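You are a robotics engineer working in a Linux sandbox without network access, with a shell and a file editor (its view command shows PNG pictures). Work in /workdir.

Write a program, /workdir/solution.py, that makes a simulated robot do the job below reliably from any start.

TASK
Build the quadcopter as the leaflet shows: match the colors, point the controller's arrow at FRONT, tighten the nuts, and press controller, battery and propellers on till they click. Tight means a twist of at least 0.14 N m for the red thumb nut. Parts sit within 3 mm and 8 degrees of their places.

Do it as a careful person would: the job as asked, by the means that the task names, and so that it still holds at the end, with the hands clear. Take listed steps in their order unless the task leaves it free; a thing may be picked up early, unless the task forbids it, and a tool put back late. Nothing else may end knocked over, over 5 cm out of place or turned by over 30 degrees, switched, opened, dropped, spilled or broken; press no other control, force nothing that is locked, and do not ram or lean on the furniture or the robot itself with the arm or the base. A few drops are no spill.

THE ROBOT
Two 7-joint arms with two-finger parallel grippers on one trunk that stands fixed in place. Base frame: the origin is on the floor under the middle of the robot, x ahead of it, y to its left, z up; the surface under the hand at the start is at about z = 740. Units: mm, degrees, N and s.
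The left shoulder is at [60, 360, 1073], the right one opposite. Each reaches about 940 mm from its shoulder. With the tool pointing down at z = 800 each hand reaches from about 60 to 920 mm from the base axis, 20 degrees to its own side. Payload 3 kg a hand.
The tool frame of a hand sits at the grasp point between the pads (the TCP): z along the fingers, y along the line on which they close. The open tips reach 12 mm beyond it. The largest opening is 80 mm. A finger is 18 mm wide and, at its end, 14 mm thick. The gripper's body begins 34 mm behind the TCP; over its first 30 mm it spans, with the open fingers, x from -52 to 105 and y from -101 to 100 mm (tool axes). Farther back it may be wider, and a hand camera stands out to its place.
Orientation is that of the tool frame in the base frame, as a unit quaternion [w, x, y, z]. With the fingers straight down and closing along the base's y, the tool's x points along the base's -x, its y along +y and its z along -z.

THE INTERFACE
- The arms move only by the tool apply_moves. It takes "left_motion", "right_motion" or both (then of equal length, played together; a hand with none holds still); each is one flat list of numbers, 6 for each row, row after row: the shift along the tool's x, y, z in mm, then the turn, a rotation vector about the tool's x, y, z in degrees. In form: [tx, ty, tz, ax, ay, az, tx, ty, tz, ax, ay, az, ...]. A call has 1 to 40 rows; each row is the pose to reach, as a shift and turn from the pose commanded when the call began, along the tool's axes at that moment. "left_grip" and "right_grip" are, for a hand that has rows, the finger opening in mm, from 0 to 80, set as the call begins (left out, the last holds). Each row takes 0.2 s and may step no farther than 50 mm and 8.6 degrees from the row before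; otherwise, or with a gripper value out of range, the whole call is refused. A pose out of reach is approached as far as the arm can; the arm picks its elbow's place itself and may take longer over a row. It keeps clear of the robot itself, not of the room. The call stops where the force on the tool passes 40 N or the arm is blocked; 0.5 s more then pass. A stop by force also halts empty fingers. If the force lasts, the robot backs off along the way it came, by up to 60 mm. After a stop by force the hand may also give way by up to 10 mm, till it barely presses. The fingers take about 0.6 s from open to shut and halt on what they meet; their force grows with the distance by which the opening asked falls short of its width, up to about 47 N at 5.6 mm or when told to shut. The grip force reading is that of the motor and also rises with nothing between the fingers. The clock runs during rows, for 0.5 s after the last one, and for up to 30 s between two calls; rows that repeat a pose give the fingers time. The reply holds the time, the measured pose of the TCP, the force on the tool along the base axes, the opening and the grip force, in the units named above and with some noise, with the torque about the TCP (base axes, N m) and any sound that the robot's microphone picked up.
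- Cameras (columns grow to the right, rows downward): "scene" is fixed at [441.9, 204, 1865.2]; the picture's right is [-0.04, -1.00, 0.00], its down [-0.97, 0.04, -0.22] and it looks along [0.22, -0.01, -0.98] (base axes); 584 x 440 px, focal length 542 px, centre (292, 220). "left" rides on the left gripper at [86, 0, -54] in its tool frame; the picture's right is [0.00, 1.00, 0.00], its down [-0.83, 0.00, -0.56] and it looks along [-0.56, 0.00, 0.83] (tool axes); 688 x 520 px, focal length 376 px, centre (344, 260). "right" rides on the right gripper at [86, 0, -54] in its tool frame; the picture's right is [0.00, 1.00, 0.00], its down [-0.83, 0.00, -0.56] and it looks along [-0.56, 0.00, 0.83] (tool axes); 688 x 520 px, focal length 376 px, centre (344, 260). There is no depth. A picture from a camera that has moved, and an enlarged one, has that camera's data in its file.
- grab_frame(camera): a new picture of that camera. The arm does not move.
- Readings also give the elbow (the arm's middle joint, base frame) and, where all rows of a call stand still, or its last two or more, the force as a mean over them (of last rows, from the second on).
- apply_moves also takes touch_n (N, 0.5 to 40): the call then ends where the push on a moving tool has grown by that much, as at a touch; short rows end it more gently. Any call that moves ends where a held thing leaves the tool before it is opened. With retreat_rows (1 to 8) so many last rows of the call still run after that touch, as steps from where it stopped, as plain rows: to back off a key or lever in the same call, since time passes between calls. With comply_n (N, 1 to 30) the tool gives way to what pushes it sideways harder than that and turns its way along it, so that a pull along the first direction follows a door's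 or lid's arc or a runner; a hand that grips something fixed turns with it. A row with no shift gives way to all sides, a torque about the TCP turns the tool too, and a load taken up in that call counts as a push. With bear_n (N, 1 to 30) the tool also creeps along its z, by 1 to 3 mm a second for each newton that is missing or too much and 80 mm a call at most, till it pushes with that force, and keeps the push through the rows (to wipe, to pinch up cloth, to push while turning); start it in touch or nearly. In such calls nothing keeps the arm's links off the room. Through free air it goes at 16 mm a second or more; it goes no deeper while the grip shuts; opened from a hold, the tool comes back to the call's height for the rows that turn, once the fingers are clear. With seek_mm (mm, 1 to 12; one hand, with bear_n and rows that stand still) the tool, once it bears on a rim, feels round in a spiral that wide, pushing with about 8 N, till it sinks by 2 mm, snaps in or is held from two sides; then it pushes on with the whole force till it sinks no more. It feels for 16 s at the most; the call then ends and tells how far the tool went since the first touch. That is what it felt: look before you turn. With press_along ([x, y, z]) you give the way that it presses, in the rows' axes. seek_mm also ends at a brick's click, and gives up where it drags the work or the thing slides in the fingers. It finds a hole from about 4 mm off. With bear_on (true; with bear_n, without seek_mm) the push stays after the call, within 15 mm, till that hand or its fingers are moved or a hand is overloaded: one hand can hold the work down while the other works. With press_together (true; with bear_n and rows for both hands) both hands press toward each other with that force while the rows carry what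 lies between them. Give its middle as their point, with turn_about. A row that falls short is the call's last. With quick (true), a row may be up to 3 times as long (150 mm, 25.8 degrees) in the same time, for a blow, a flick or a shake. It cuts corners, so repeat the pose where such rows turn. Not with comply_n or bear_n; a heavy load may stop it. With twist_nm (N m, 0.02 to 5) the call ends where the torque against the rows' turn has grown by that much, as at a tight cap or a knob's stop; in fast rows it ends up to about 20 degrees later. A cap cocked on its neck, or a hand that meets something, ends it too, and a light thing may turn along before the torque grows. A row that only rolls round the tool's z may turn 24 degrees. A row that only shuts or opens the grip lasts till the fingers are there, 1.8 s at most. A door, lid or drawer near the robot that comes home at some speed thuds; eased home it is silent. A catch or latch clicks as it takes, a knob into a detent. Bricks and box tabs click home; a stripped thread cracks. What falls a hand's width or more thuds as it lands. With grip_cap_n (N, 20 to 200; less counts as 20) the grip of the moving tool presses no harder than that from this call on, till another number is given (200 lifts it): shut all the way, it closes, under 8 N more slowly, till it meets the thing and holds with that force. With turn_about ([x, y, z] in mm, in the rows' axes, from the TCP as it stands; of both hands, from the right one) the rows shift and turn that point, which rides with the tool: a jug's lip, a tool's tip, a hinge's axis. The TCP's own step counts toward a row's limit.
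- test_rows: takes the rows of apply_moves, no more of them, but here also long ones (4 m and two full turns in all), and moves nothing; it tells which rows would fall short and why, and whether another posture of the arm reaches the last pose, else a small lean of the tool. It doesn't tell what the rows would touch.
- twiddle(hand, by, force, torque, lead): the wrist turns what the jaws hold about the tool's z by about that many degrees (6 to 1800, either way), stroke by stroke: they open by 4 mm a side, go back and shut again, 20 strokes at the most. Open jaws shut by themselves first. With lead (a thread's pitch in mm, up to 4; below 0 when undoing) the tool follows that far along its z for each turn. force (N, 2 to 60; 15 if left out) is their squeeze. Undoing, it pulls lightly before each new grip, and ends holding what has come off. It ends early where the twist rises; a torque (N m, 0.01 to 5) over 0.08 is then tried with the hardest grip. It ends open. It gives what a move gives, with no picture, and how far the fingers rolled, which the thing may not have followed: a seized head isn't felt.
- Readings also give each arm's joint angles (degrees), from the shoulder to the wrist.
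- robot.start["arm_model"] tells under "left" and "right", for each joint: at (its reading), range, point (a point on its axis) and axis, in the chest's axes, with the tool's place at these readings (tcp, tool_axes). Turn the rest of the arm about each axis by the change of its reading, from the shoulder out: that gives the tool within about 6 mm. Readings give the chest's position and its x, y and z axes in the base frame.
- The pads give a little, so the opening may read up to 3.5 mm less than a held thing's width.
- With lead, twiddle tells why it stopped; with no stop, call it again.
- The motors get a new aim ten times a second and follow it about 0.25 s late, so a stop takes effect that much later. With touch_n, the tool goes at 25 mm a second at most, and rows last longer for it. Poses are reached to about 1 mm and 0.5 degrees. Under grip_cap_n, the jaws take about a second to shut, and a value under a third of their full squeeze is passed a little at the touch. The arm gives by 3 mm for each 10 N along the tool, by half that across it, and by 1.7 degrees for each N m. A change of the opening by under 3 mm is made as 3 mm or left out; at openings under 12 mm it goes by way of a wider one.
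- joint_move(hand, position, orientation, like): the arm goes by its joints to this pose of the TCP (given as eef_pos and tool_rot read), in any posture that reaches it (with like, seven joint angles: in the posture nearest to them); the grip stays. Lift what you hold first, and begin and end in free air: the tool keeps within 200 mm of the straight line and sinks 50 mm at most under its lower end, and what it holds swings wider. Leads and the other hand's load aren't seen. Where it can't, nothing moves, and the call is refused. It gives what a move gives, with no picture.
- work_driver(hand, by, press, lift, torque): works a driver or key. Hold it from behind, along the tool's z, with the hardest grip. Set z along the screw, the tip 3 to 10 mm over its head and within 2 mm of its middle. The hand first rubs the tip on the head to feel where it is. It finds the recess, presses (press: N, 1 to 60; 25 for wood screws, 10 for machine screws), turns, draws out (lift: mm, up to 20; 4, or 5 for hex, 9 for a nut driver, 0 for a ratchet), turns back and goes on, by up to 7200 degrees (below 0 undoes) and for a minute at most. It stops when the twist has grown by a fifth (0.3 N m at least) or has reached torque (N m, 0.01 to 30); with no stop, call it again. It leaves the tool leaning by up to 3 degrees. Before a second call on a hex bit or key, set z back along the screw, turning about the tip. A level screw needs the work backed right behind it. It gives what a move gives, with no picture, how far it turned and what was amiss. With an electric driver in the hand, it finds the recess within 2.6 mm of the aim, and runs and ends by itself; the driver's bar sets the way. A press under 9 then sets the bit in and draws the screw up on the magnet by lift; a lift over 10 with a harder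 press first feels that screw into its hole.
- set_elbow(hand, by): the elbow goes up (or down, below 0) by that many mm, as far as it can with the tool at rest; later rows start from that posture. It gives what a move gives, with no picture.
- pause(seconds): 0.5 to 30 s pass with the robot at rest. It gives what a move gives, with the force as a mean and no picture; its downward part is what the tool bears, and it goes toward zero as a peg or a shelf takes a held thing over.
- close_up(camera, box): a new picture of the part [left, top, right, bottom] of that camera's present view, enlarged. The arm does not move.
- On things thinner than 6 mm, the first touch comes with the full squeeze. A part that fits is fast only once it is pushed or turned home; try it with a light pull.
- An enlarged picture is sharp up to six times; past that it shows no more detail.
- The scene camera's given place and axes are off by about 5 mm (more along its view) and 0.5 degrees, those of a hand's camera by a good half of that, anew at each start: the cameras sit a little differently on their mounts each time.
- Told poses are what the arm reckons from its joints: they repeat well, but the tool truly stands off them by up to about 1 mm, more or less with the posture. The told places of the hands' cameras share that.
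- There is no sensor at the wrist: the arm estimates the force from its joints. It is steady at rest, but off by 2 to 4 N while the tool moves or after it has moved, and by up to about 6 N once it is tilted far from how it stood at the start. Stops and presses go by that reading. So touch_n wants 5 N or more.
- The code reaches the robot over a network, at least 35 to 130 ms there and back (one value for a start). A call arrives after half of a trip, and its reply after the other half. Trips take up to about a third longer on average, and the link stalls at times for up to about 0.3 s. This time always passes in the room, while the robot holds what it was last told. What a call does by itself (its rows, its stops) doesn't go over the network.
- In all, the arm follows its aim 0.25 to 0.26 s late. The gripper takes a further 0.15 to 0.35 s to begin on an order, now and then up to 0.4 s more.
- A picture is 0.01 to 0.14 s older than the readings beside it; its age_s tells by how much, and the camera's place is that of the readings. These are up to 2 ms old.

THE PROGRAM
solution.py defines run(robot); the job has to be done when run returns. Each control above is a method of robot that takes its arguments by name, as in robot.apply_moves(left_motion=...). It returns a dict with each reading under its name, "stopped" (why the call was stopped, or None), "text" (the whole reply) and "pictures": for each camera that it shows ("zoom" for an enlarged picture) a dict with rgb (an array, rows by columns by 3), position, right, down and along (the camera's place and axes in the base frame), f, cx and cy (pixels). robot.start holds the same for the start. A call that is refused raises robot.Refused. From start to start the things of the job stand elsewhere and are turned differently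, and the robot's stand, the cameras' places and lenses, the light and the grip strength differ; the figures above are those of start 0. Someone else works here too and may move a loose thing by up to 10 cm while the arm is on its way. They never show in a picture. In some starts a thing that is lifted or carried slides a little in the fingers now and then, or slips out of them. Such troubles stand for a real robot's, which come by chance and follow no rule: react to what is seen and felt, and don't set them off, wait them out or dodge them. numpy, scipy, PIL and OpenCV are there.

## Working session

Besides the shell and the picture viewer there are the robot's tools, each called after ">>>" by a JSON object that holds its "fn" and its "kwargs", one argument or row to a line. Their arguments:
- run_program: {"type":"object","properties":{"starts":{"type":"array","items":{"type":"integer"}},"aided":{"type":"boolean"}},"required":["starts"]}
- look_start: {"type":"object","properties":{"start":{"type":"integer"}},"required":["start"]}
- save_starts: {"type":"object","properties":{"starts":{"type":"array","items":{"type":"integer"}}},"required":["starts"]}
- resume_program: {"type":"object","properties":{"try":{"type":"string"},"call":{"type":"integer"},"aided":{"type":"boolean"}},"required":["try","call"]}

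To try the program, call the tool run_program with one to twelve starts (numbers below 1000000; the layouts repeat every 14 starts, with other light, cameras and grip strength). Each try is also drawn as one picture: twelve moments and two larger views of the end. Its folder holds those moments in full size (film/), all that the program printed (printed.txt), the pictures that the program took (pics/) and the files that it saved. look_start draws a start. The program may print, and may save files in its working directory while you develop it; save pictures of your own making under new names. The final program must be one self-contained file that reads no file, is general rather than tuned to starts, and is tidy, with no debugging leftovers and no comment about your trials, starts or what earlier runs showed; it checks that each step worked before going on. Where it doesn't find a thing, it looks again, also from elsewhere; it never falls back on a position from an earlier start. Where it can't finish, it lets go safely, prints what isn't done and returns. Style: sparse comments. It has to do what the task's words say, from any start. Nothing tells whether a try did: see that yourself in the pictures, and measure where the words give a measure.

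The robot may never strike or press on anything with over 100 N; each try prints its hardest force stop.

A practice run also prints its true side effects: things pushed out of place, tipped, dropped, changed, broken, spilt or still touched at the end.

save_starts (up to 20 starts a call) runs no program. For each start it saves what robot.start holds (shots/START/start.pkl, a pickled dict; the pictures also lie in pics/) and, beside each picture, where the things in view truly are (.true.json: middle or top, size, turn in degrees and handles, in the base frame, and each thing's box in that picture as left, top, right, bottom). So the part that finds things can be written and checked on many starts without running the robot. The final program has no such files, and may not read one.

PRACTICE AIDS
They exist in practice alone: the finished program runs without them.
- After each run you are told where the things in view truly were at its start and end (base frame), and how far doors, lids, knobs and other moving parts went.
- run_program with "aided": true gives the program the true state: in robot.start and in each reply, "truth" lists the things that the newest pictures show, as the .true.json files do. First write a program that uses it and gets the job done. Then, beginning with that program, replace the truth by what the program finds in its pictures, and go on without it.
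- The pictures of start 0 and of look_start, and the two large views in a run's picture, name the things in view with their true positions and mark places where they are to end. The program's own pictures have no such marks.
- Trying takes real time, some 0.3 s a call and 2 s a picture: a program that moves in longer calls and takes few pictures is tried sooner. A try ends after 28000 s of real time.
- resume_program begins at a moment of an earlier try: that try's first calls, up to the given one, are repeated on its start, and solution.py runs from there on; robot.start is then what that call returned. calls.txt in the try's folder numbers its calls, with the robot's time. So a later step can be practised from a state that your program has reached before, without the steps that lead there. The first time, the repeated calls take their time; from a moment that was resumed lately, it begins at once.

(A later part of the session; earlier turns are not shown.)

View /workdir/v/a.png

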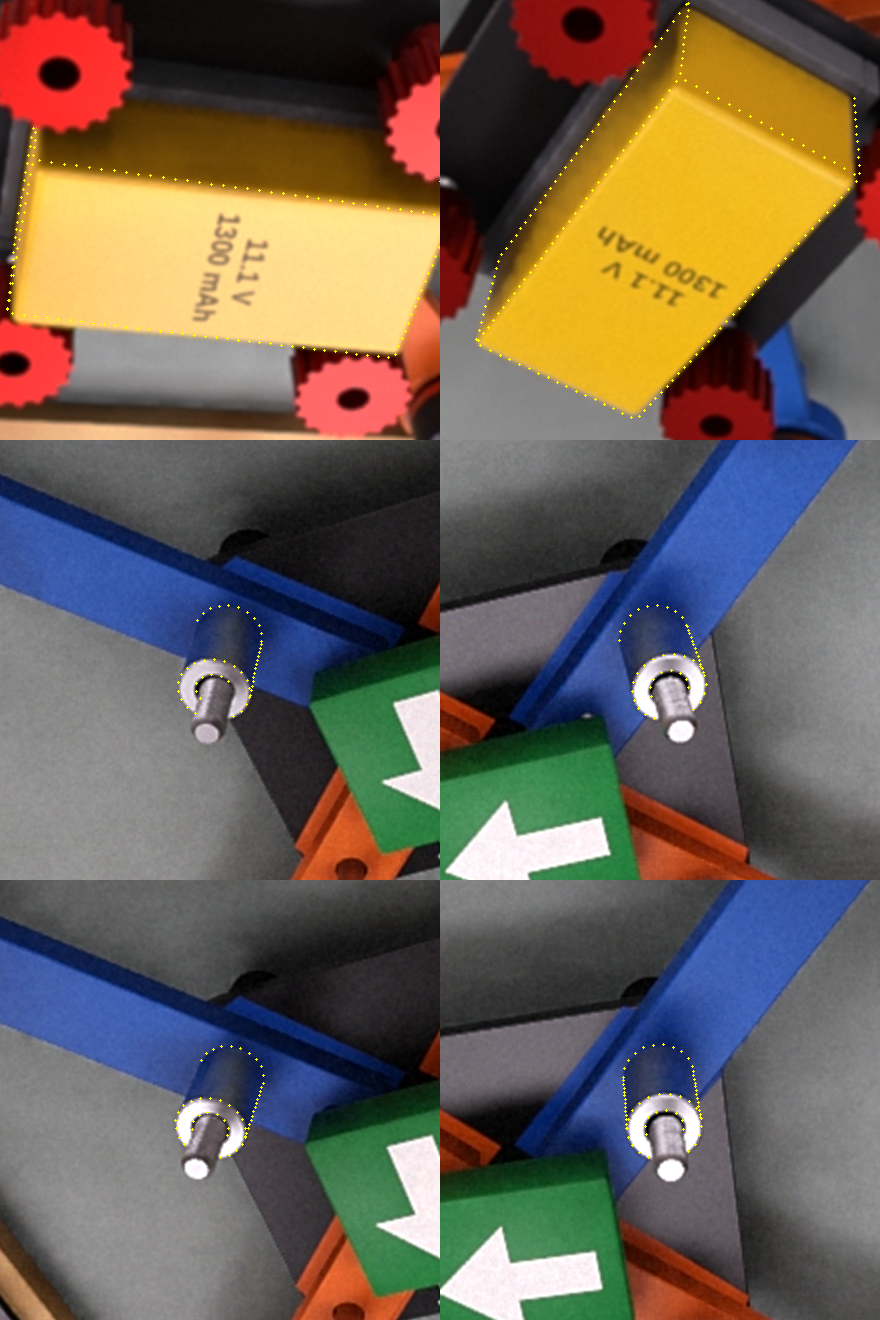

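```bash
cd /workdir; wc -l src/*; ls runs | tail -5
```

```text
    84 src/a_geom.py
   136 src/b_shape.py
   166 src/c_models.py
   258 src/d_vision.py
   330 src/e_detect.py
   246 src/f_robot.py
   320 src/g_plan.py
   273 src/h_scene.py
   441 src/i_job.py
  2254 total
030_start117
030_start119
030_start120
030_start121
030_start123
```

```bash
cd /workdir; cat src/h_scene.py
```

```text
IN_HAND = [2, 0.4, 1.5, 0.5, 2, 0.5]


class Bench:
    """What is known of the table and the parts, and the hands' ways over them."""

    def __init__(self, robot):
        self.hands = left, right = Hand("left", robot), Hand("right", robot)
        left.other, right.other = right, left
        self.first_views = [hand.view(hand.lens) for hand in self.hands]
        self.table, self.plate, self.built, self.loose = None, None, [], []
        self.surveys, self.bracing = 0, None

    @property
    def frame(self):
        return [self.plate] + self.built if self.plate else []

    def relief(self, *without, extra=(), bold=False):
        without += tuple(hand.load for hand in self.hands)
        brace = [Body(gripper_shape(round(hand.width)), hand.T) for hand in self.hands if hand is self.bracing]
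        return Relief(self.table, [body for body in [*self.frame, *self.loose, *brace, *extra] if body not in without], bold)

    def near(self, body):
        return [b for b in self.frame + self.loose if b is not body and np.linalg.norm(b.middle - body.middle) < 150]

    def routes(self, hand, goal, grip):
        """Ways that lead over all that stands between the hand and the goal; the easiest on the arm come first.

        A load is carried slowly and low, so that it neither falls nor rolls far if it slips out.
        """
        points = np.r_[PALM_POINTS, jaw_points(round(hand.width)), jaw_points(round(grip or hand.width))]
        if hand.load:
            points = np.r_[points, swing(hand, 20 * (distance(hand.T, goal) > 70))]
        relief, found = self.table and self.relief(), []
        inward = hand.shoulder + 620 * across((hand.T + goal)[:3, 3] / 2 - hand.shoulder, Z)
        for long_way, detour in itertools.product((False, True), (0, 1, 2)):
            route = sweep(hand.T, goal, long_way, 12)
            if detour:
                via = route[len(route) // 2]
                R = via[:3, :3] if detour == 1 else turn(Z, leaning(via[:3, :3])[1]) @ DOWN
                via = pose(np.r_[inward[:2], via[2, 3]], R)
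                route = np.r_[sweep(hand.T, via, step=12), sweep(via, goal, step=12)]
            route = np.r_[[hand.T], route]
            if relief:
                route[:, 2, 3] = relief.flight(route, points, low=bool(hand.load))
            step = 20 if hand.load else 37
            poses = [*sweep(hand.T, route[0], step=step / 1.5), *thinned(route, step), route[-1], *sweep(route[-1], goal, step=12)]
            found.append((min(hand.margin(route).min(), -3) - 2 * long_way - detour, poses))
        return [poses for _, poses in sorted(found, key=lambda route: -route[0])]

    def travel(self, hand, goal, grip=None, then=()):
        """Takes a hand to the goal, in a posture from which it reaches the poses that are to follow."""
        hand.raise_elbow()
        for stuck in (abs(hand.joints[0]) > 105 and distance(hand.T, goal) > 150, True):
            if stuck:
                hand.unwind(goal)
            route = next((poses for poses in self.routes(hand, goal, grip) if hand.reaches(poses)), None)
            if route:
                while hand.load and hand.load.kind in ARMS.values() and not hand.askew and len(route) > 9:
                    hand.follow(route[:5])
                    route = route[5:]
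                    self.check_hold(hand)  # an arm that swung down would sweep the table
                hand.follow(route, grip)
                hand.raise_elbow()
                if not then or hand.reaches(then):
                    return
        raise Refusal(f"the {hand.name} hand does not reach its goal")

    def holds(self, hand):
        """Looks how the load sits in the fingers; whether that is much as it should."""
        part, views = hand.load, [hand.look()]
        quality = settle(part, views, hand.T @ pose(6 * Z), IN_HAND, self.near(part))
        note('  holds', round(quality, 2), untwist(inverse(hand.hold) @ inverse(hand.T) @ part.T).round(1))
        show('holds', views, [part], self.near(part)) if quality < 0.55 or distance(hand.T @ hand.hold, part.T) > 2 else 0
        if quality > 0.4:
            hand.hold = inverse(hand.T) @ part.T
        part.T, hand.askew = hand.T @ hand.hold, quality < 0.25
        return not hand.askew

    def check_hold(self, hand):
        if not self.holds(hand):
            raise Trouble(f"the {hand.load.kind.name} has shifted in the fingers")

    def bring(self, hand, goal, height):
        """Carries the load at least that high over a pose."""
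        tool = goal @ inverse(hand.hold)
        height = max(height, 8 - self.relief().gaps(tool[None], swing(hand, 0), 5)[0][0])
        self.travel(hand, shifted(tool, height * Z), then=[tool])

    def station(self, hand, eyes, target, merit):
        """Takes the hand's camera to the best of the poses from which it looks at the target."""
        poses = np.concatenate([hand.viewpoints(eye, target) for eye in eyes])
        value = merit(poses) + np.minimum(hand.margin(poses), 20) / np.where(hand.margin(poses) > 0, 100, 0.1)
        if self.table:
            value -= np.maximum(25 - self.relief().gaps(poses, np.r_[PALM_POINTS, jaw_points(70)], 9)[0], 0)
        self.travel(hand, poses[value.argmax()], 80)

    def park(self, hand):
        goal = pose((640, 580 * hand.side, 1040), DOWN)
        if distance(hand.T, goal) > 20:
            self.travel(hand, goal)

    def make_room(self, hand, P):
        """Sends the other hand away if this one is to work near it."""
        if (hand.T[1, 3] - hand.other.T[1, 3]) * hand.side < 250 or (P[1] - hand.other.T[1, 3]) * hand.side < 300:
            self.park(hand.other)

    def watch(self, hand):
        """Sets a hand's camera to look at the frame from low on its own side."""
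        P = self.plate.T[:3, 3] + 55 * Z
        eye = P + 430 * unit([-0.15, hand.side, 0.37])
        if np.linalg.norm((hand.T @ hand.mount)[:3, 3] - eye) > 40:
            self.make_room(hand, eye)
            self.station(hand, [eye], P, lambda T: -T[:, 2, 2])

    def overview(self):
        """Wide and enlarged views of the table from above, from other places each time."""
        wide, close, fingers = [], [], {}
        dx, dy = [(0, 0), (-50, 45), (25, -45)][self.surveys % 3]
        self.surveys += 1
        for hand, places in zip(self.hands, [(80, 300, 520), (-500, -290, -80)]):
            self.make_room(hand, (735, 0))
            for y in np.add(places, dy):
                self.station(hand, [(735 + dx, y, 1150)], (715, y, 740), lambda T: T[:, 0, 0])
                wide.append(hand.look())
                close.append(hand.look((740, y, 750), 310))
            if self.table is None:
                h, w = hand.lens["rgb"].shape[:2]
                fingers[hand] = [hand.enlarge((x, h / 2, x + w / 2, h)) for x in (0, w / 2)]
        if self.table is None:
            self.calibrate(wide, fingers)
        return renewed(wide), renewed(close)

    def calibrate(self, wide, fingers):
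        for hand in self.hands:
            hand.tint = find_tint([view for view in wide if view.hand is hand])
            hand.mount, quality = find_mount(renewed(fingers[hand]), hand.width)
            note('mount', hand.name, untwist(inverse(NOMINAL_MOUNT) @ hand.mount).round(1), round(quality, 2))
        self.table = Table(renewed(wide), 740.0)
        self.table.calibrate(renewed(wide + self.first_views))

    def lacking(self, kind):
        return kind.count - sum(body.kind is kind for body in self.frame + self.loose)

    def add(self, bodies):
        for body in bodies:
            if body.kind is PLATE:
                self.plate = body
            else:
                self.loose.append(body)

    def survey(self):
        """Looks the table over and finds the frame and the loose parts anew."""
        wide, close = self.overview()
        views = wide + close
        if self.built:
            self.register(nearest(wide, self.plate.middle, 2))
        else:
            self.plate = None
        self.loose = [body for body in self.loose if nearest(views, body.middle) and SURE[body.kind is SPACER]
                      < refine(body, nearest(views, body.middle), self.near(body), self.table)]
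        finder = Finder(views, self.table, self.frame + self.loose)
        for kind in KINDS:
            self.add(finder.find(kind, self.lacking(kind)))
        self.table.chart(wide, self.frame + self.loose)
        for kind in KINDS:
            places = []
            for *_, P in finder.seeds(kind) if self.lacking(kind) else []:
                places += [P] * all(np.linalg.norm(P - Q) > 80 for Q in places)
            for P in places[:3] + [plate.middle for plate in self.frame[:1]]:
                if self.lacking(kind):
                    with contextlib.suppress(Refusal):
                        self.examine(kind, P)
                    self.table.chart(wide, self.frame + self.loose)
        note('survey', [(b.kind.name[:8], round(float(b.quality), 2), round(tilt(b.T))) for b in self.loose if b.quality < 0.62 or tilt(b.T) > 30], [k.name for k in KINDS if self.lacking(k)])
        show('survey', wide[1:5], self.frame + self.loose, [])

    def examine(self, kind, P, former=None):
        """Looks for a part near a place from close by, and forgets what was formerly taken for it."""
        hand = self.hands[int(P[1] < 0)]
        self.make_room(hand, P)
        back, views = across(hand.shoulder - P, Z), []
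        for a in (-50, 50):
            eyes = [P + 260 * (turn(Z, a) @ back * np.sin(b) + Z * np.cos(b)) for b in (0.4, 0.6, 0.8)]
            self.station(hand, eyes, P, lambda T: -T[:, 2, 2])
            views.append(hand.look(P, 210))
        self.plate = None if former is self.plate else self.plate
        self.loose = [body for body in self.loose if body is not former]
        found = Finder(views, self.table, self.frame + self.loose, kind.colour).find(kind, 1)
        others = [former] * bool(former)
        if kind is DECK and self.built:  # it may have dropped onto the posts
            others += [Body(kind.shape, self.plate.T @ twist([x, y, 65, 1, 0, a]), kind) for x, y, a in grid(*[(-10, 0, 10)] * 3)]
        if not found or found[0].quality < SURE[kind is SPACER]:
            found = [body for body in others if refine(body, views, self.near(body), self.table, 12) > SURE[kind is SPACER]] or found
        found = sorted(found, key=lambda body: -body.quality)[:1]
        note('examine', kind.name, P.round(), [(b.middle.round(), round(float(b.quality), 2), round(tilt(b.T))) for b in found])
        show('exam', views, found, [])
        for body in found:
            body.examined = True
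        self.add(found)

    def register(self, views, part=None, pivot=None, spread=None):
        """Fits the frame to views, of which the first sets the base; a part may move about a pivot by that spread.

        Gives the share of the part's edges that the views confirm.
        """
        group = [body for body in self.frame if body is not part]
        frame = [body for body in group if body.kind not in PROPELLERS.values()]
        parts = [part] * bool(part)
        others = [b for b in self.loose + group if b not in frame + parts and distance(b.T, self.plate.T) < 250]

        def whole(mm):
            return Freedom([mm, mm, 0.8, 0.2, 0.2, mm / 2], [(body, self.plate.T) for body in group])

        def camera(view, mm):
            return Freedom([mm, mm, mm, 0.1, 0.1, 0.1], [(view, pose(self.plate.T[:3, 3]))])

        before, results = [body.T for body in group], []
        for doubt in range(3):
            move = Finder(views, self.table, parts).follow(group) if doubt == 2 else np.eye(4)
            for body in group:
                body.T = move @ body.T
            for reach in (16, 6)[doubt == 0:]:
                quality = agreement(fit(frame, views[:1], [whole(reach / 2.4)], others + parts, reach))
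            results.append((quality - 0.02 * doubt, [body.T for body in group]))
            note('follow', doubt, untwist(inverse(before[0]) @ self.plate.T).round(1), round(quality, 2)) if doubt or quality <= 0.6 else 0
            for body, T in zip(group, before):
                body.T = T
            if quality > 0.6:
                break
        quality, poses = max(results, key=lambda result: result[0])
        if quality < 0.42:
            show('lost', views, frame + parts, others)
            raise Trouble("the frame is not where it was")
        for body, T in zip(group, poses):
            body.T = T
        for view in views[1:]:
            fit(frame, [view], [camera(view, 2)], others + parts, 6)
        freedoms = [whole(1)] + [camera(view, 1) for view in views[1:]]
        freedoms += [Freedom([0.2, 0.2, 0.2, 0.2, 0.2, 1.2], [(body, body.T @ pose(-80 * X))])
                     for body in frame if body.kind in ARMS.values()]
        if part:
            settle(part, views, pivot, spread, others + frame)
            freedoms.append(Freedom(0.6 * np.array(spread), [(part, pivot)]))
        contours = fit(frame + parts, views, freedoms, others, 2)
        show('reg', views, frame + parts, others)
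        note('  reg', [round(float(agreement([c for c in contours if c.body is not part], None, v)), 2) for v in views], [round(float(agreement(contours, part, v)), 2) for v in views if part], untwist(inverse(before[0]) @ self.plate.T).round(1))
        return agreement(contours, part)


def swing(hand, degrees):
    """The load's points in the tool frame, also as they would lie if it turned that far between the pads."""
    P = apply(hand.hold, hand.load.shape.cloud[::5])
    if hand.askew and hand.load.kind in ARMS.values():  # it may have slid till it hangs by its end
        P = np.r_[P, P * 122 / np.linalg.norm(P, axis=1).max()]
    return np.concatenate([P @ turn(Y, a) for a in (range(-90, 91, 30) if hand.askew else {-degrees, 0, degrees})])


def renewed(views):
    """The same pictures under the cameras' present calibration."""
    return [view.hand.view(view.picture, view) for view in views]


def settle(part, views, pivot, spread, others):
    """Fits a part that may have moved about a pivot, casting wider if need be; gives its agreement."""
    start, results = part.T, []
    for share, reach in [(1, 5), (3.5, 15)]:
        part.T = start
        results.append((agreement(fit([part], views, [Freedom(share * np.array(spread), [(part, pivot)])], others, reach)), part.T))
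        if results[0][0] > 0.62:
            break
    quality, part.T = max(results, key=lambda result: result[0])
    return quality
```

```bash
cd /workdir; cat src/i_job.py
```

```text
HOVER = 55.0
THREAD = 2130  # degrees that a nut runs freely
PUSH_FITS = [CONTROLLER, BATTERY, *PROPELLERS.values()]
# Heights over its seat at which a part enters its guide, and up to which it may rest there before it is made fast.
HEIGHTS = {**dict.fromkeys(ARMS.values(), (41, 0)), CONTROLLER: (7, 2.6), SPACER: (33, 0), DECK: (13, 0), NUT: (10, 6),
           BATTERY: (7.5, 4), **dict.fromkeys(PROPELLERS.values(), (9, 2))}


class Seat:
    """Where a kind of part belongs on the part in another seat."""

    def __init__(self, kind, under, offset, part=None):
        self.kind, self.under, self.offset, self.part = kind, under, offset, part
        self.done, self.turned = False, 0

    @property
    def T(self):
        return self.under.part.T @ self.offset

    def nearest(self, T):
        """The part's pose in the seat that is turned least from T."""
        if self.kind.period < 90:
            return self.T @ flat(yaw=heading((inverse(self.T) @ T)[:, 0]))
        return min(HANDLING[self.kind].alike(self.T), key=lambda S: angle(S, T))

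    def offset_of(self, part):
        """How far the part's middle is from where it belongs."""
        return part.middle - apply(self.nearest(part.T), part.shape.middle)


def leaflet(plate):
    """The seats, step by step."""
    base = Seat(PLATE, None, None, plate)
    colours = [plate.shape.patches[a // 90 % 2] for a in CORNERS]
    arms = [Seat(ARMS[c], base, arm_seat(a)) for a, c in zip(CORNERS, colours)]
    return [arms, [Seat(CONTROLLER, base, flat(z=32))], [Seat(SPACER, base, flat(*around(POST, a), 32)) for a in CORNERS],
            [Seat(DECK, base, flat(z=52))], [Seat(NUT, base, flat(*around(POST, a), 55)) for a in CORNERS],
            [Seat(BATTERY, base, flat(z=56.5))], [Seat(PROPELLERS[c], arm, flat(z=50)) for arm, c in zip(arms, colours)]]


class Job(Bench):
    def __init__(self, robot):
        super().__init__(robot)
        self.steps, self.shunned, self.stale, self.stuck, self.plate_moves, self.detours = [], [], True, False, 0, 0

    def hover(self, plan):
        grasp = plan.start @ plan.grip
        plan.hand.plan = plan
        self.make_room(plan.hand, grasp[:3, 3])
        plan.way = way_out(grasp, plan.width, plan.part, self.relief(plan.part))
        self.travel(plan.hand, shifted(grasp, HOVER * plan.way), 80, [grasp])

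    def grasp(self, plan):
        hand, grasp = plan.hand, plan.part.T @ plan.grip
        hand.move(shifted(grasp, (HOVER - 10) * plan.way), grip=plan.width + 2 * SLACK, step=8)
        if hand.feel(grasp, -plan.way, 2.5) > 2.5:
            raise Trouble(f"the fingers met something on their way to the {plan.part.kind.name}")
        hand.grip(0)
        note('  grip', hand.width, plan.width, untwist(inverse(grasp) @ hand.T).round(1))
        if not -4.5 < hand.width - plan.width < 2 + 3 * (plan.part in self.built):
            raise Trouble(f"the {plan.part.kind.name} is not in the fingers as it should be")

    def relocate(self, part, views):
        """Finds a loose part again in near views, also if it has been moved."""
        if refine(part, views, self.near(part), self.table) < SURE[part.kind is SPACER]:
            known = [body for body in self.frame + self.loose if body is not part]
            for body in Finder(views, self.table, known).find(part.kind, 1):
                if body.quality > part.quality + 0.1:
                    part.T, part.shape, part.quality, part.examined = body.T, body.shape, body.quality, False
        if part.kind is CONTROLLER:
            part.T = best_turn(part, views, self.near(part), self.table).T
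        show('pick', views, [part], self.near(part))
        if part.quality < LIKELY[part.kind is SPACER] - 0.05:
            raise Trouble(f"the {part.kind.name} is not where it was")

    def pick(self, plan, seats=()):
        """Takes the part up, unless it lies otherwise than the plan has it; from one of the seats it is drawn straight."""
        hand, part = plan.hand, plan.part
        self.hover(plan)
        part.T = plan.start
        self.relocate(part, [hand.look()])
        if part.kind.period < 90:
            part.T = part.T @ flat(yaw=heading((inverse(part.T) @ plan.start)[:, 0]))
        note('  pick', part.kind.name, round(part.quality, 2), untwist(inverse(plan.start) @ part.T).round(1))
        if distance(part.T @ plan.grip, plan.start @ plan.grip) > 5 or angle(part.T, plan.start) > 8:
            return False
        self.grasp(plan)
        slip = untwist(inverse(hand.T) @ part.T @ plan.grip) * [1, 0, 1, 0, 1, 0]  # the pads square the rest
        hand.load, hand.hold = part, twist(slip) @ inverse(plan.grip)
        lift = 22 * rising(hand.T)
        for seat in seats:
            if seat.kind is part.kind and np.hypot(*seat.offset_of(part)[:2]) < 4 and angle(seat.nearest(part.T), part.T) < 15:
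                hand.move(shifted(seat.nearest(part.T), (seat.offset_of(part)[2] + 4) * Z) @ inverse(hand.hold), step=8)
                lift = (HEIGHTS[part.kind][0] + 9) * Z
        hand.move(shifted(hand.T, lift), step=8)
        self.check_hold(hand)
        return True

    def release(self, hand, part=None):
        part, hand.load = hand.load or part, None
        way = way_out(hand.T, round(hand.width), part, self.relief(part)) if part else rising(hand.T)
        hand.grip(hand.width + 2 * SLACK + 1)
        hand.back_off(HOVER * way)

    def put(self, hand, goal):
        """Sets the held part down."""
        part = hand.load
        self.make_room(hand, goal[:3, 3])
        self.bring(hand, goal, 22)
        if self.holds(hand):
            hand.move(shifted(goal, 14 * Z) @ inverse(hand.hold), step=10)
        tool = goal @ inverse(hand.hold)
        left = hand.feel(shifted(tool, -Z), -Z, 3, 5)
        note('  put', round(left, 1), hand.force, round(tilt(goal)))
        self.release(hand)
        part.quality, part.examined = 0.0, False

    def pair(self, hand, seat):
        """Views of a seat from the working hand and from the watching one."""
        return [hand.look(), hand.other.look(0.6 * seat.T[:3, 3] + 0.4 * self.plate.T[:3, 3] + 35 * Z, 160)]

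    def sight(self, hand, views):
        """Finds the frame, and how the part sits in the fingers."""
        part, before = hand.load, hand.hold
        if self.register(views, part, hand.T @ pose(6 * Z), IN_HAND) < 0.35:
            raise Trouble(f"the {part.kind.name} has shifted in the fingers")
        hand.hold = inverse(hand.T) @ part.T
        note('  hold', untwist(inverse(before) @ hand.hold).round(1))

    def insert(self, hand, seat):
        part, (entry, rest) = hand.load, HEIGHTS[seat.kind]

        def aim(height):
            return shifted(seat.nearest(part.T), height * Z) @ inverse(hand.hold)

        if (hand.T - self.plate.T)[1, 3] * hand.side < -90:  # out of the way of the hand that is to watch
            self.bring(hand, hand.plan.goal, entry + 22)
        self.watch(hand.other)
        self.bring(hand, hand.plan.goal, entry + 22)
        self.sight(hand, [hand.look()])
        for attempt in range(7):
            self.travel(hand, aim(entry + 9))
            self.sight(hand, self.pair(hand, seat))
            if distance(aim(entry + 9), hand.T) > 3.5 or angle(aim(0), hand.T) > 2.5:
                continue
            hand.heard = ""
            for height in (5.5, 2):
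                hand.move(aim(entry + height))
            if hand.feel(aim(max(entry - 4, rest - 2.5)), -Z, 1.5, 6) < 3 and entry - 4 > rest:
                hand.feel(aim(rest - 2.5), -Z, 4)
            note('  in', untwist(inverse(seat.nearest(part.T)) @ part.T).round(2), hand.force)
            if seat.offset_of(part)[2] > rest + 1.6 and attempt > 1:
                hand.press(10, seek_mm=2.5)
                note('  seek', untwist(inverse(seat.nearest(part.T)) @ part.T).round(2), hand.force)
            if seat.offset_of(part)[2] < rest + 1.6:
                return
            hand.back_off((entry + 9 - seat.offset_of(part)[2]) * Z)
        raise Trouble(f"the {part.kind.name} does not go in")

    def click(self, hand, seat):
        """Presses the held part home; if the grip won't do, with the fingertips."""
        part = hand.load
        for force in (15, 30):
            if not hand.clicked:
                hand.press(force)
                note('  press', force, seat.offset_of(part).round(2), hand.force, hand.heard)
        if not hand.clicked:
            hand.shove()
            note('  shove held', seat.offset_of(part).round(2), hand.force, hand.heard)
        self.release(hand)
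        for _ in range(2):
            if not hand.clicked:
                self.register([hand.look()])
                top = pose(seat.T[:3, 3] + (part.shape.corners[:, 2].max() + 12) * Z, hand.T[:3, :3])
                hand.move(shifted(top, 20 * Z), grip=0, step=8)
                hand.feel(top, -Z, 5)
                hand.shove()
                note('  shove', (hand.T - top)[:3, 3].round(1), hand.force, hand.heard)
                hand.back_off(HOVER * Z)
                hand.grip(60)

    def mount(self, hand, seat):
        part, rest = hand.load, HEIGHTS[seat.kind][1] * (seat.kind is NUT)
        self.insert(hand, seat)
        if part.kind in PUSH_FITS:
            self.click(hand, seat)
        else:
            self.release(hand)
        part.T = shifted(seat.nearest(part.T), rest * Z)
        quality = self.register(self.pair(hand, seat), part, pose(part.middle), [1, 1, 1.5, 1, 1, 1.5])
        off, turned = np.linalg.norm(seat.offset_of(part) - rest * Z), angle(seat.nearest(part.T), part.T)
        note('  check', round(quality, 2), seat.offset_of(part).round(1), round(turned, 1))
        seen = quality > 0.35 and off < 2.5 and turned < 6
        if not (hand.clicked if part.kind in PUSH_FITS else seen):
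            raise Trouble(f"the {part.kind.name} is not seated")
        self.loose.remove(part)
        self.built.append(part)
        part.T = shifted(seat.nearest(part.T), rest * Z)
        seat.part, seat.done = part, part.kind is not NUT

    def is_clear(self, seat, part):
        """Whether no other loose part lies where this one is to go."""
        return self.relief(part, *self.frame).gaps(seat.T[None], seat.kind.shape.cloud, 2)[0][0] > -1.5

    def choose(self, parts, seats):
        """The best plan for one of the parts: straight to a seat, by way of stops, or with no room to spare."""
        plans = []
        for staged, bold, enough in [(False, False, 4), (True, self.detours > 4, 20), (True, True, 0)]:
            for part in parts:
                goals = [seat.T for seat in seats if seat.kind is part.kind and self.is_clear(seat, part)]
                if goals:
                    here, there = self.relief(part, bold=bold), self.relief(part)
                    plans.append(plan_carry(part, goals, self.hands, here, there, self.shunned, staged))
            if any(plan.cost < enough for plan in plans):
                break
        return min((plan for plan in plans if np.isfinite(plan.cost)), key=lambda plan: plan.cost, default=None)

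    def clearing(self, parts, seats):
        """A plan to take away a loose part that lies close to these parts or seats."""
        ghosts = [Body(seat.kind.shape, seat.T) for seat in self.steps[0] + seats]
        wanted = np.concatenate([body.cloud[::9] for body in parts + ghosts[4:]])
        gaps = {body: np.linalg.norm(wanted[:, None] - body.cloud[::9], axis=2).min() for body in self.loose if body not in parts}
        for body, bold in itertools.product(sorted(gaps, key=gaps.get), (False, True)):
            if gaps[body] < 30:
                here, there = self.relief(body, bold=bold), self.relief(extra=ghosts)
                plan = plan_carry(body, [], self.hands, here, there, self.shunned)
                if np.isfinite(plan.cost):
                    return plan

    def carry(self, seats):
        """Brings one part to an empty seat, or to where it can be taken better."""
        parts = [part for part in self.loose if any(seat.kind is part.kind for seat in seats)]
        if not parts:
            raise Trouble(f"no {seats[0].kind.name} was found")
        unsure = [part for part in parts if not part.examined]
        doubtful = [part for part in unsure if part.quality < SURE[part.kind is SPACER] or tilt(part.T) > 60]
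        plan = None if doubtful else self.choose(parts, seats)
        if unsure and not plan:
            part = (doubtful + unsure)[0]
            return self.examine(part.kind, part.middle, part)
        plan = plan or self.clearing(parts, seats)
        if not plan:
            if self.slide(parts[0]):
                return
            raise Trouble(f"no way was found to take the {parts[0].kind.name}")
        note('plan', plan.part.kind.name, plan.hand.name, round(plan.cost, 1), plan.final, plan.part.middle.round(), round(tilt(plan.start)), plan.width, 'tilts', round(180 - tilt(plan.start @ plan.grip)), round(180 - tilt(plan.goal @ plan.grip)))
        if not self.pick(plan, seats):
            return
        if plan.final:
            self.mount(plan.hand, min(seats, key=lambda seat: distance(seat.T, plan.goal)))
            self.detours = 0
        else:
            self.put(plan.hand, plan.goal)
            self.detours += 1
            self.shunned += [plan] * (self.detours > 3)

    def move_plate(self):
        """Takes the plate to a better place to build, if there is one."""
        arms = [body for body in self.loose if body.kind in ARMS.values()]
        places, cost = building_sites(self.plate, self.hands, self.relief(self.plate), self.relief(self.plate, *arms))
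        note('site', cost[0].round(1), cost.min().round(1), places[cost.argmin()][:2, 3])
        if cost[0] <= cost.min() + 0.5 + 3 * self.plate_moves or self.plate_moves > 2:
            return False
        goals = [places[cost.argmin()] @ flat(yaw=a) for a in range(0, 360, 90)]
        relief = self.relief(self.plate)
        plan = plan_carry(self.plate, goals, self.hands, relief, relief, self.shunned, False)
        if np.isfinite(plan.cost) and self.pick(plan):
            self.put(plan.hand, plan.goal)
            self.plate_moves += 1
        return np.isfinite(plan.cost)

    def slide(self, part=None):
        """Slides the frame off a loose part, or else off its own place, if that gives room there."""
        reliefs = {body: self.relief(body) for body in self.built if body.kind in ARMS.values()}
        plan, path = plan_slide(self.frame, (part or self.plate).middle, self.hands, reliefs, self.relief(part, *self.frame))
        if plan is None or self.plate_moves > 6:
            return False
        note('slide', plan.hand.name, plan.width, round(plan.cost, 1), self.plate.middle.round(), untwist(inverse(plan.start) @ plan.goal).round(), (plan.goal - plan.start)[:3, 3].round())
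        self.plate_moves, self.stale = self.plate_moves + 1, True
        self.take_hold(plan)
        plan.hand.follow(path @ inverse(plan.start @ plan.grip) @ plan.hand.T)
        for body in self.frame:
            body.T = plan.goal @ inverse(plan.start) @ body.T
        self.release(plan.hand, plan.part)
        return True

    def take_hold(self, plan):
        """Grips the frame by an arm."""
        self.park(plan.hand.other)
        self.hover(plan)
        self.register([plan.hand.look()])
        self.grasp(plan)

    def screw(self, hand, seat):
        """Runs a nut down in long strokes, then turns it in short ones till it resists so much that the pads slip."""
        start, stroke = spinning(hand, seat.T)
        self.travel(hand, shifted(start, HOVER * Z), 80, [start @ flat(yaw=a) for a in np.linspace(0, stroke, 6)])
        nut = seat.part
        if self.register([hand.look()], nut, nut.T, [0.3, 0.3, 2.5, 1, 1, 0]) < 0.3:
            self.built.remove(nut)
            seat.part, seat.turned = None, 0
            raise Trouble("a nut is not on its post")
        start = pose(seat.T[:3, 3] + 23 * Z, start[:3, :3])
        idle = hand.twist()
        hand.move(shifted(start, 30 * Z), grip=32)
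        if hand.feel(start, -Z, 2.5) > 2.5:
            raise Trouble("the fingers met something on their way to a nut")
        resisted = 0
        for _ in range(26):
            ahead = min(stroke, THREAD - seat.turned)
            seat.turned += max(ahead, 0)
            if ahead > 0:
                hand.roll(start, ahead, 0, 11.9)
            else:
                hand.grip(0)
                ahead, resisted = 64, (resisted + 1) * (hand.twist() - idle > 0.09)
            note('  turn', seat.turned, stroke, round(idle, 2), resisted, hand.width, hand.force, hand.other.force)
            if hand.width < 10:
                raise Trouble("a nut is not in the fingers as it should be")
            nut.T = shifted(seat.nearest(nut.T), max(THREAD - seat.turned, 0) / 360 * Z)
            if resisted > 1:
                seat.done = True
                return self.release(hand)
            hand.roll(start @ flat(yaw=ahead), -ahead, 32, 23.9)
            start = shifted(start, self.drift(hand, nut))
        raise Trouble("a nut has not come tight")

    def drift(self, hand, nut):
        """Looks how far the frame has given way under the fingers, going by a nut between them."""
        before, views = nut.T, [hand.look()]
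        quality = settle(nut, views, nut.T, [1.5, 1.5, 0.3, 0.1, 0.1, 0], self.near(nut))
        way, nut.T = (nut.T - before)[:3, 3] * [1, 1, 0], before
        note('  drift', round(quality, 2), way.round(1), (way @ hand.T[:3, :3]).round(1))
        show('drift', views, [nut], self.near(nut))
        way *= quality > 0.4 and np.linalg.norm(way) > 1.5
        for body in self.frame:
            body.T = shifted(body.T, way)
        return way

    def tighten(self, seats):
        """Tightens nuts while the other hand holds the frame by a motor."""
        arms = [seat.part for seat in self.steps[0]]
        plan, free = plan_brace([seat.T for seat in seats], arms, self.hands, [self.relief(arm) for arm in arms])
        if plan is None:
            raise Trouble("no way was found to hold the frame")
        note('brace', plan.hand.name, round(plan.cost, 1), free, (plan.start @ plan.grip)[:3, 2:].T.round(2))
        self.take_hold(plan)
        self.bracing = plan.hand
        for seat in itertools.compress(seats, free):
            self.screw(plan.hand.other, seat)
            note('CHECK', self)
        self.park(plan.hand.other)
        self.bracing = None
        self.release(plan.hand, plan.part)

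    def advance(self):
        """Does the next thing that the leaflet asks for."""
        if self.stale:
            self.survey()
            self.stale = False
        elif self.plate is None:
            raise Trouble("the belly plate was not found")
        elif not self.built and not self.plate.examined:
            self.examine(PLATE, self.plate.middle, self.plate)
        elif self.built and self.stuck:  # what is missing may lie under the plate
            self.stuck = False
            self.slide()
        elif self.built or not self.move_plate():
            self.steps = self.steps if self.built else leaflet(self.plate)
            seats = next(seats for seats in self.steps if not all(seat.done for seat in seats))
            empty = [seat for seat in seats if seat.part is None]
            if empty:
                self.carry(empty)
            else:
                self.tighten([seat for seat in seats if not seat.done])

    def refuge(self, hand):
        """Where to set the load down: where it came from or, if it hangs askew, on an open place."""
        start = hand.plan.start
        if not self.holds(hand):
            P = apply(start, hand.load.shape.corners)
            for spot in self.relief().spots(7):
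                goal = shifted(start, spot - np.r_[P[:, :2].mean(0), P[:, 2].min()])
                if hand.margin(goal @ inverse(hand.hold)) > 0 and spot[1] * hand.side > -100:
                    return goal
        return start

    def let_go(self):
        """Sets down what the hands hold and lifts them clear."""
        for hand in sorted(self.hands, key=lambda hand: hand is self.bracing):
            try:
                hand.rest()
                if hand.load and hand.width < hand.plan.width - 5:
                    hand.load = None
                if hand.load:
                    self.put(hand, self.refuge(hand))
            except Trouble as trouble:
                print("Trouble:", trouble)
            with contextlib.suppress(Trouble):
                if hand.load:
                    hand.feel(shifted(hand.T, -min(hand.T[2, 3] - self.table.z, 170) * Z), -Z, 0)
                if hand.load or hand.T[2, 3] < 900:
                    self.release(hand)
            hand.load = None
        self.bracing = None

    def undone(self):
        if not self.steps:
            return ["everything"]
        return [seat.kind.name for seats in self.steps for seat in seats if not seat.done]

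    def build(self):
        troubles = 0
        for _ in range(200):
            left = self.undone()
            if not left or troubles > 7:
                break
            try:
                self.advance()
            except Trouble as trouble:
                print("Trouble:", trouble)
                note('TROUBLE', trouble)
                self.shunned += [hand.plan for hand in self.hands if hand.plan]
                self.let_go()
                self.stale, self.stuck, troubles = True, troubles == 2, troubles + 1
            troubles *= len(self.undone()) == len(left)
            for hand in self.hands:
                hand.plan = None
            note('CHECK', self)


def run(robot):
    job = Job(robot)
    try:
        job.build()
    finally:
        job.let_go()
        for hand in job.hands:
            with contextlib.suppress(Trouble):
                job.park(hand)
        print("Not done: " + ", ".join(job.undone()) if job.undone() else "The quadcopter is built.")
```

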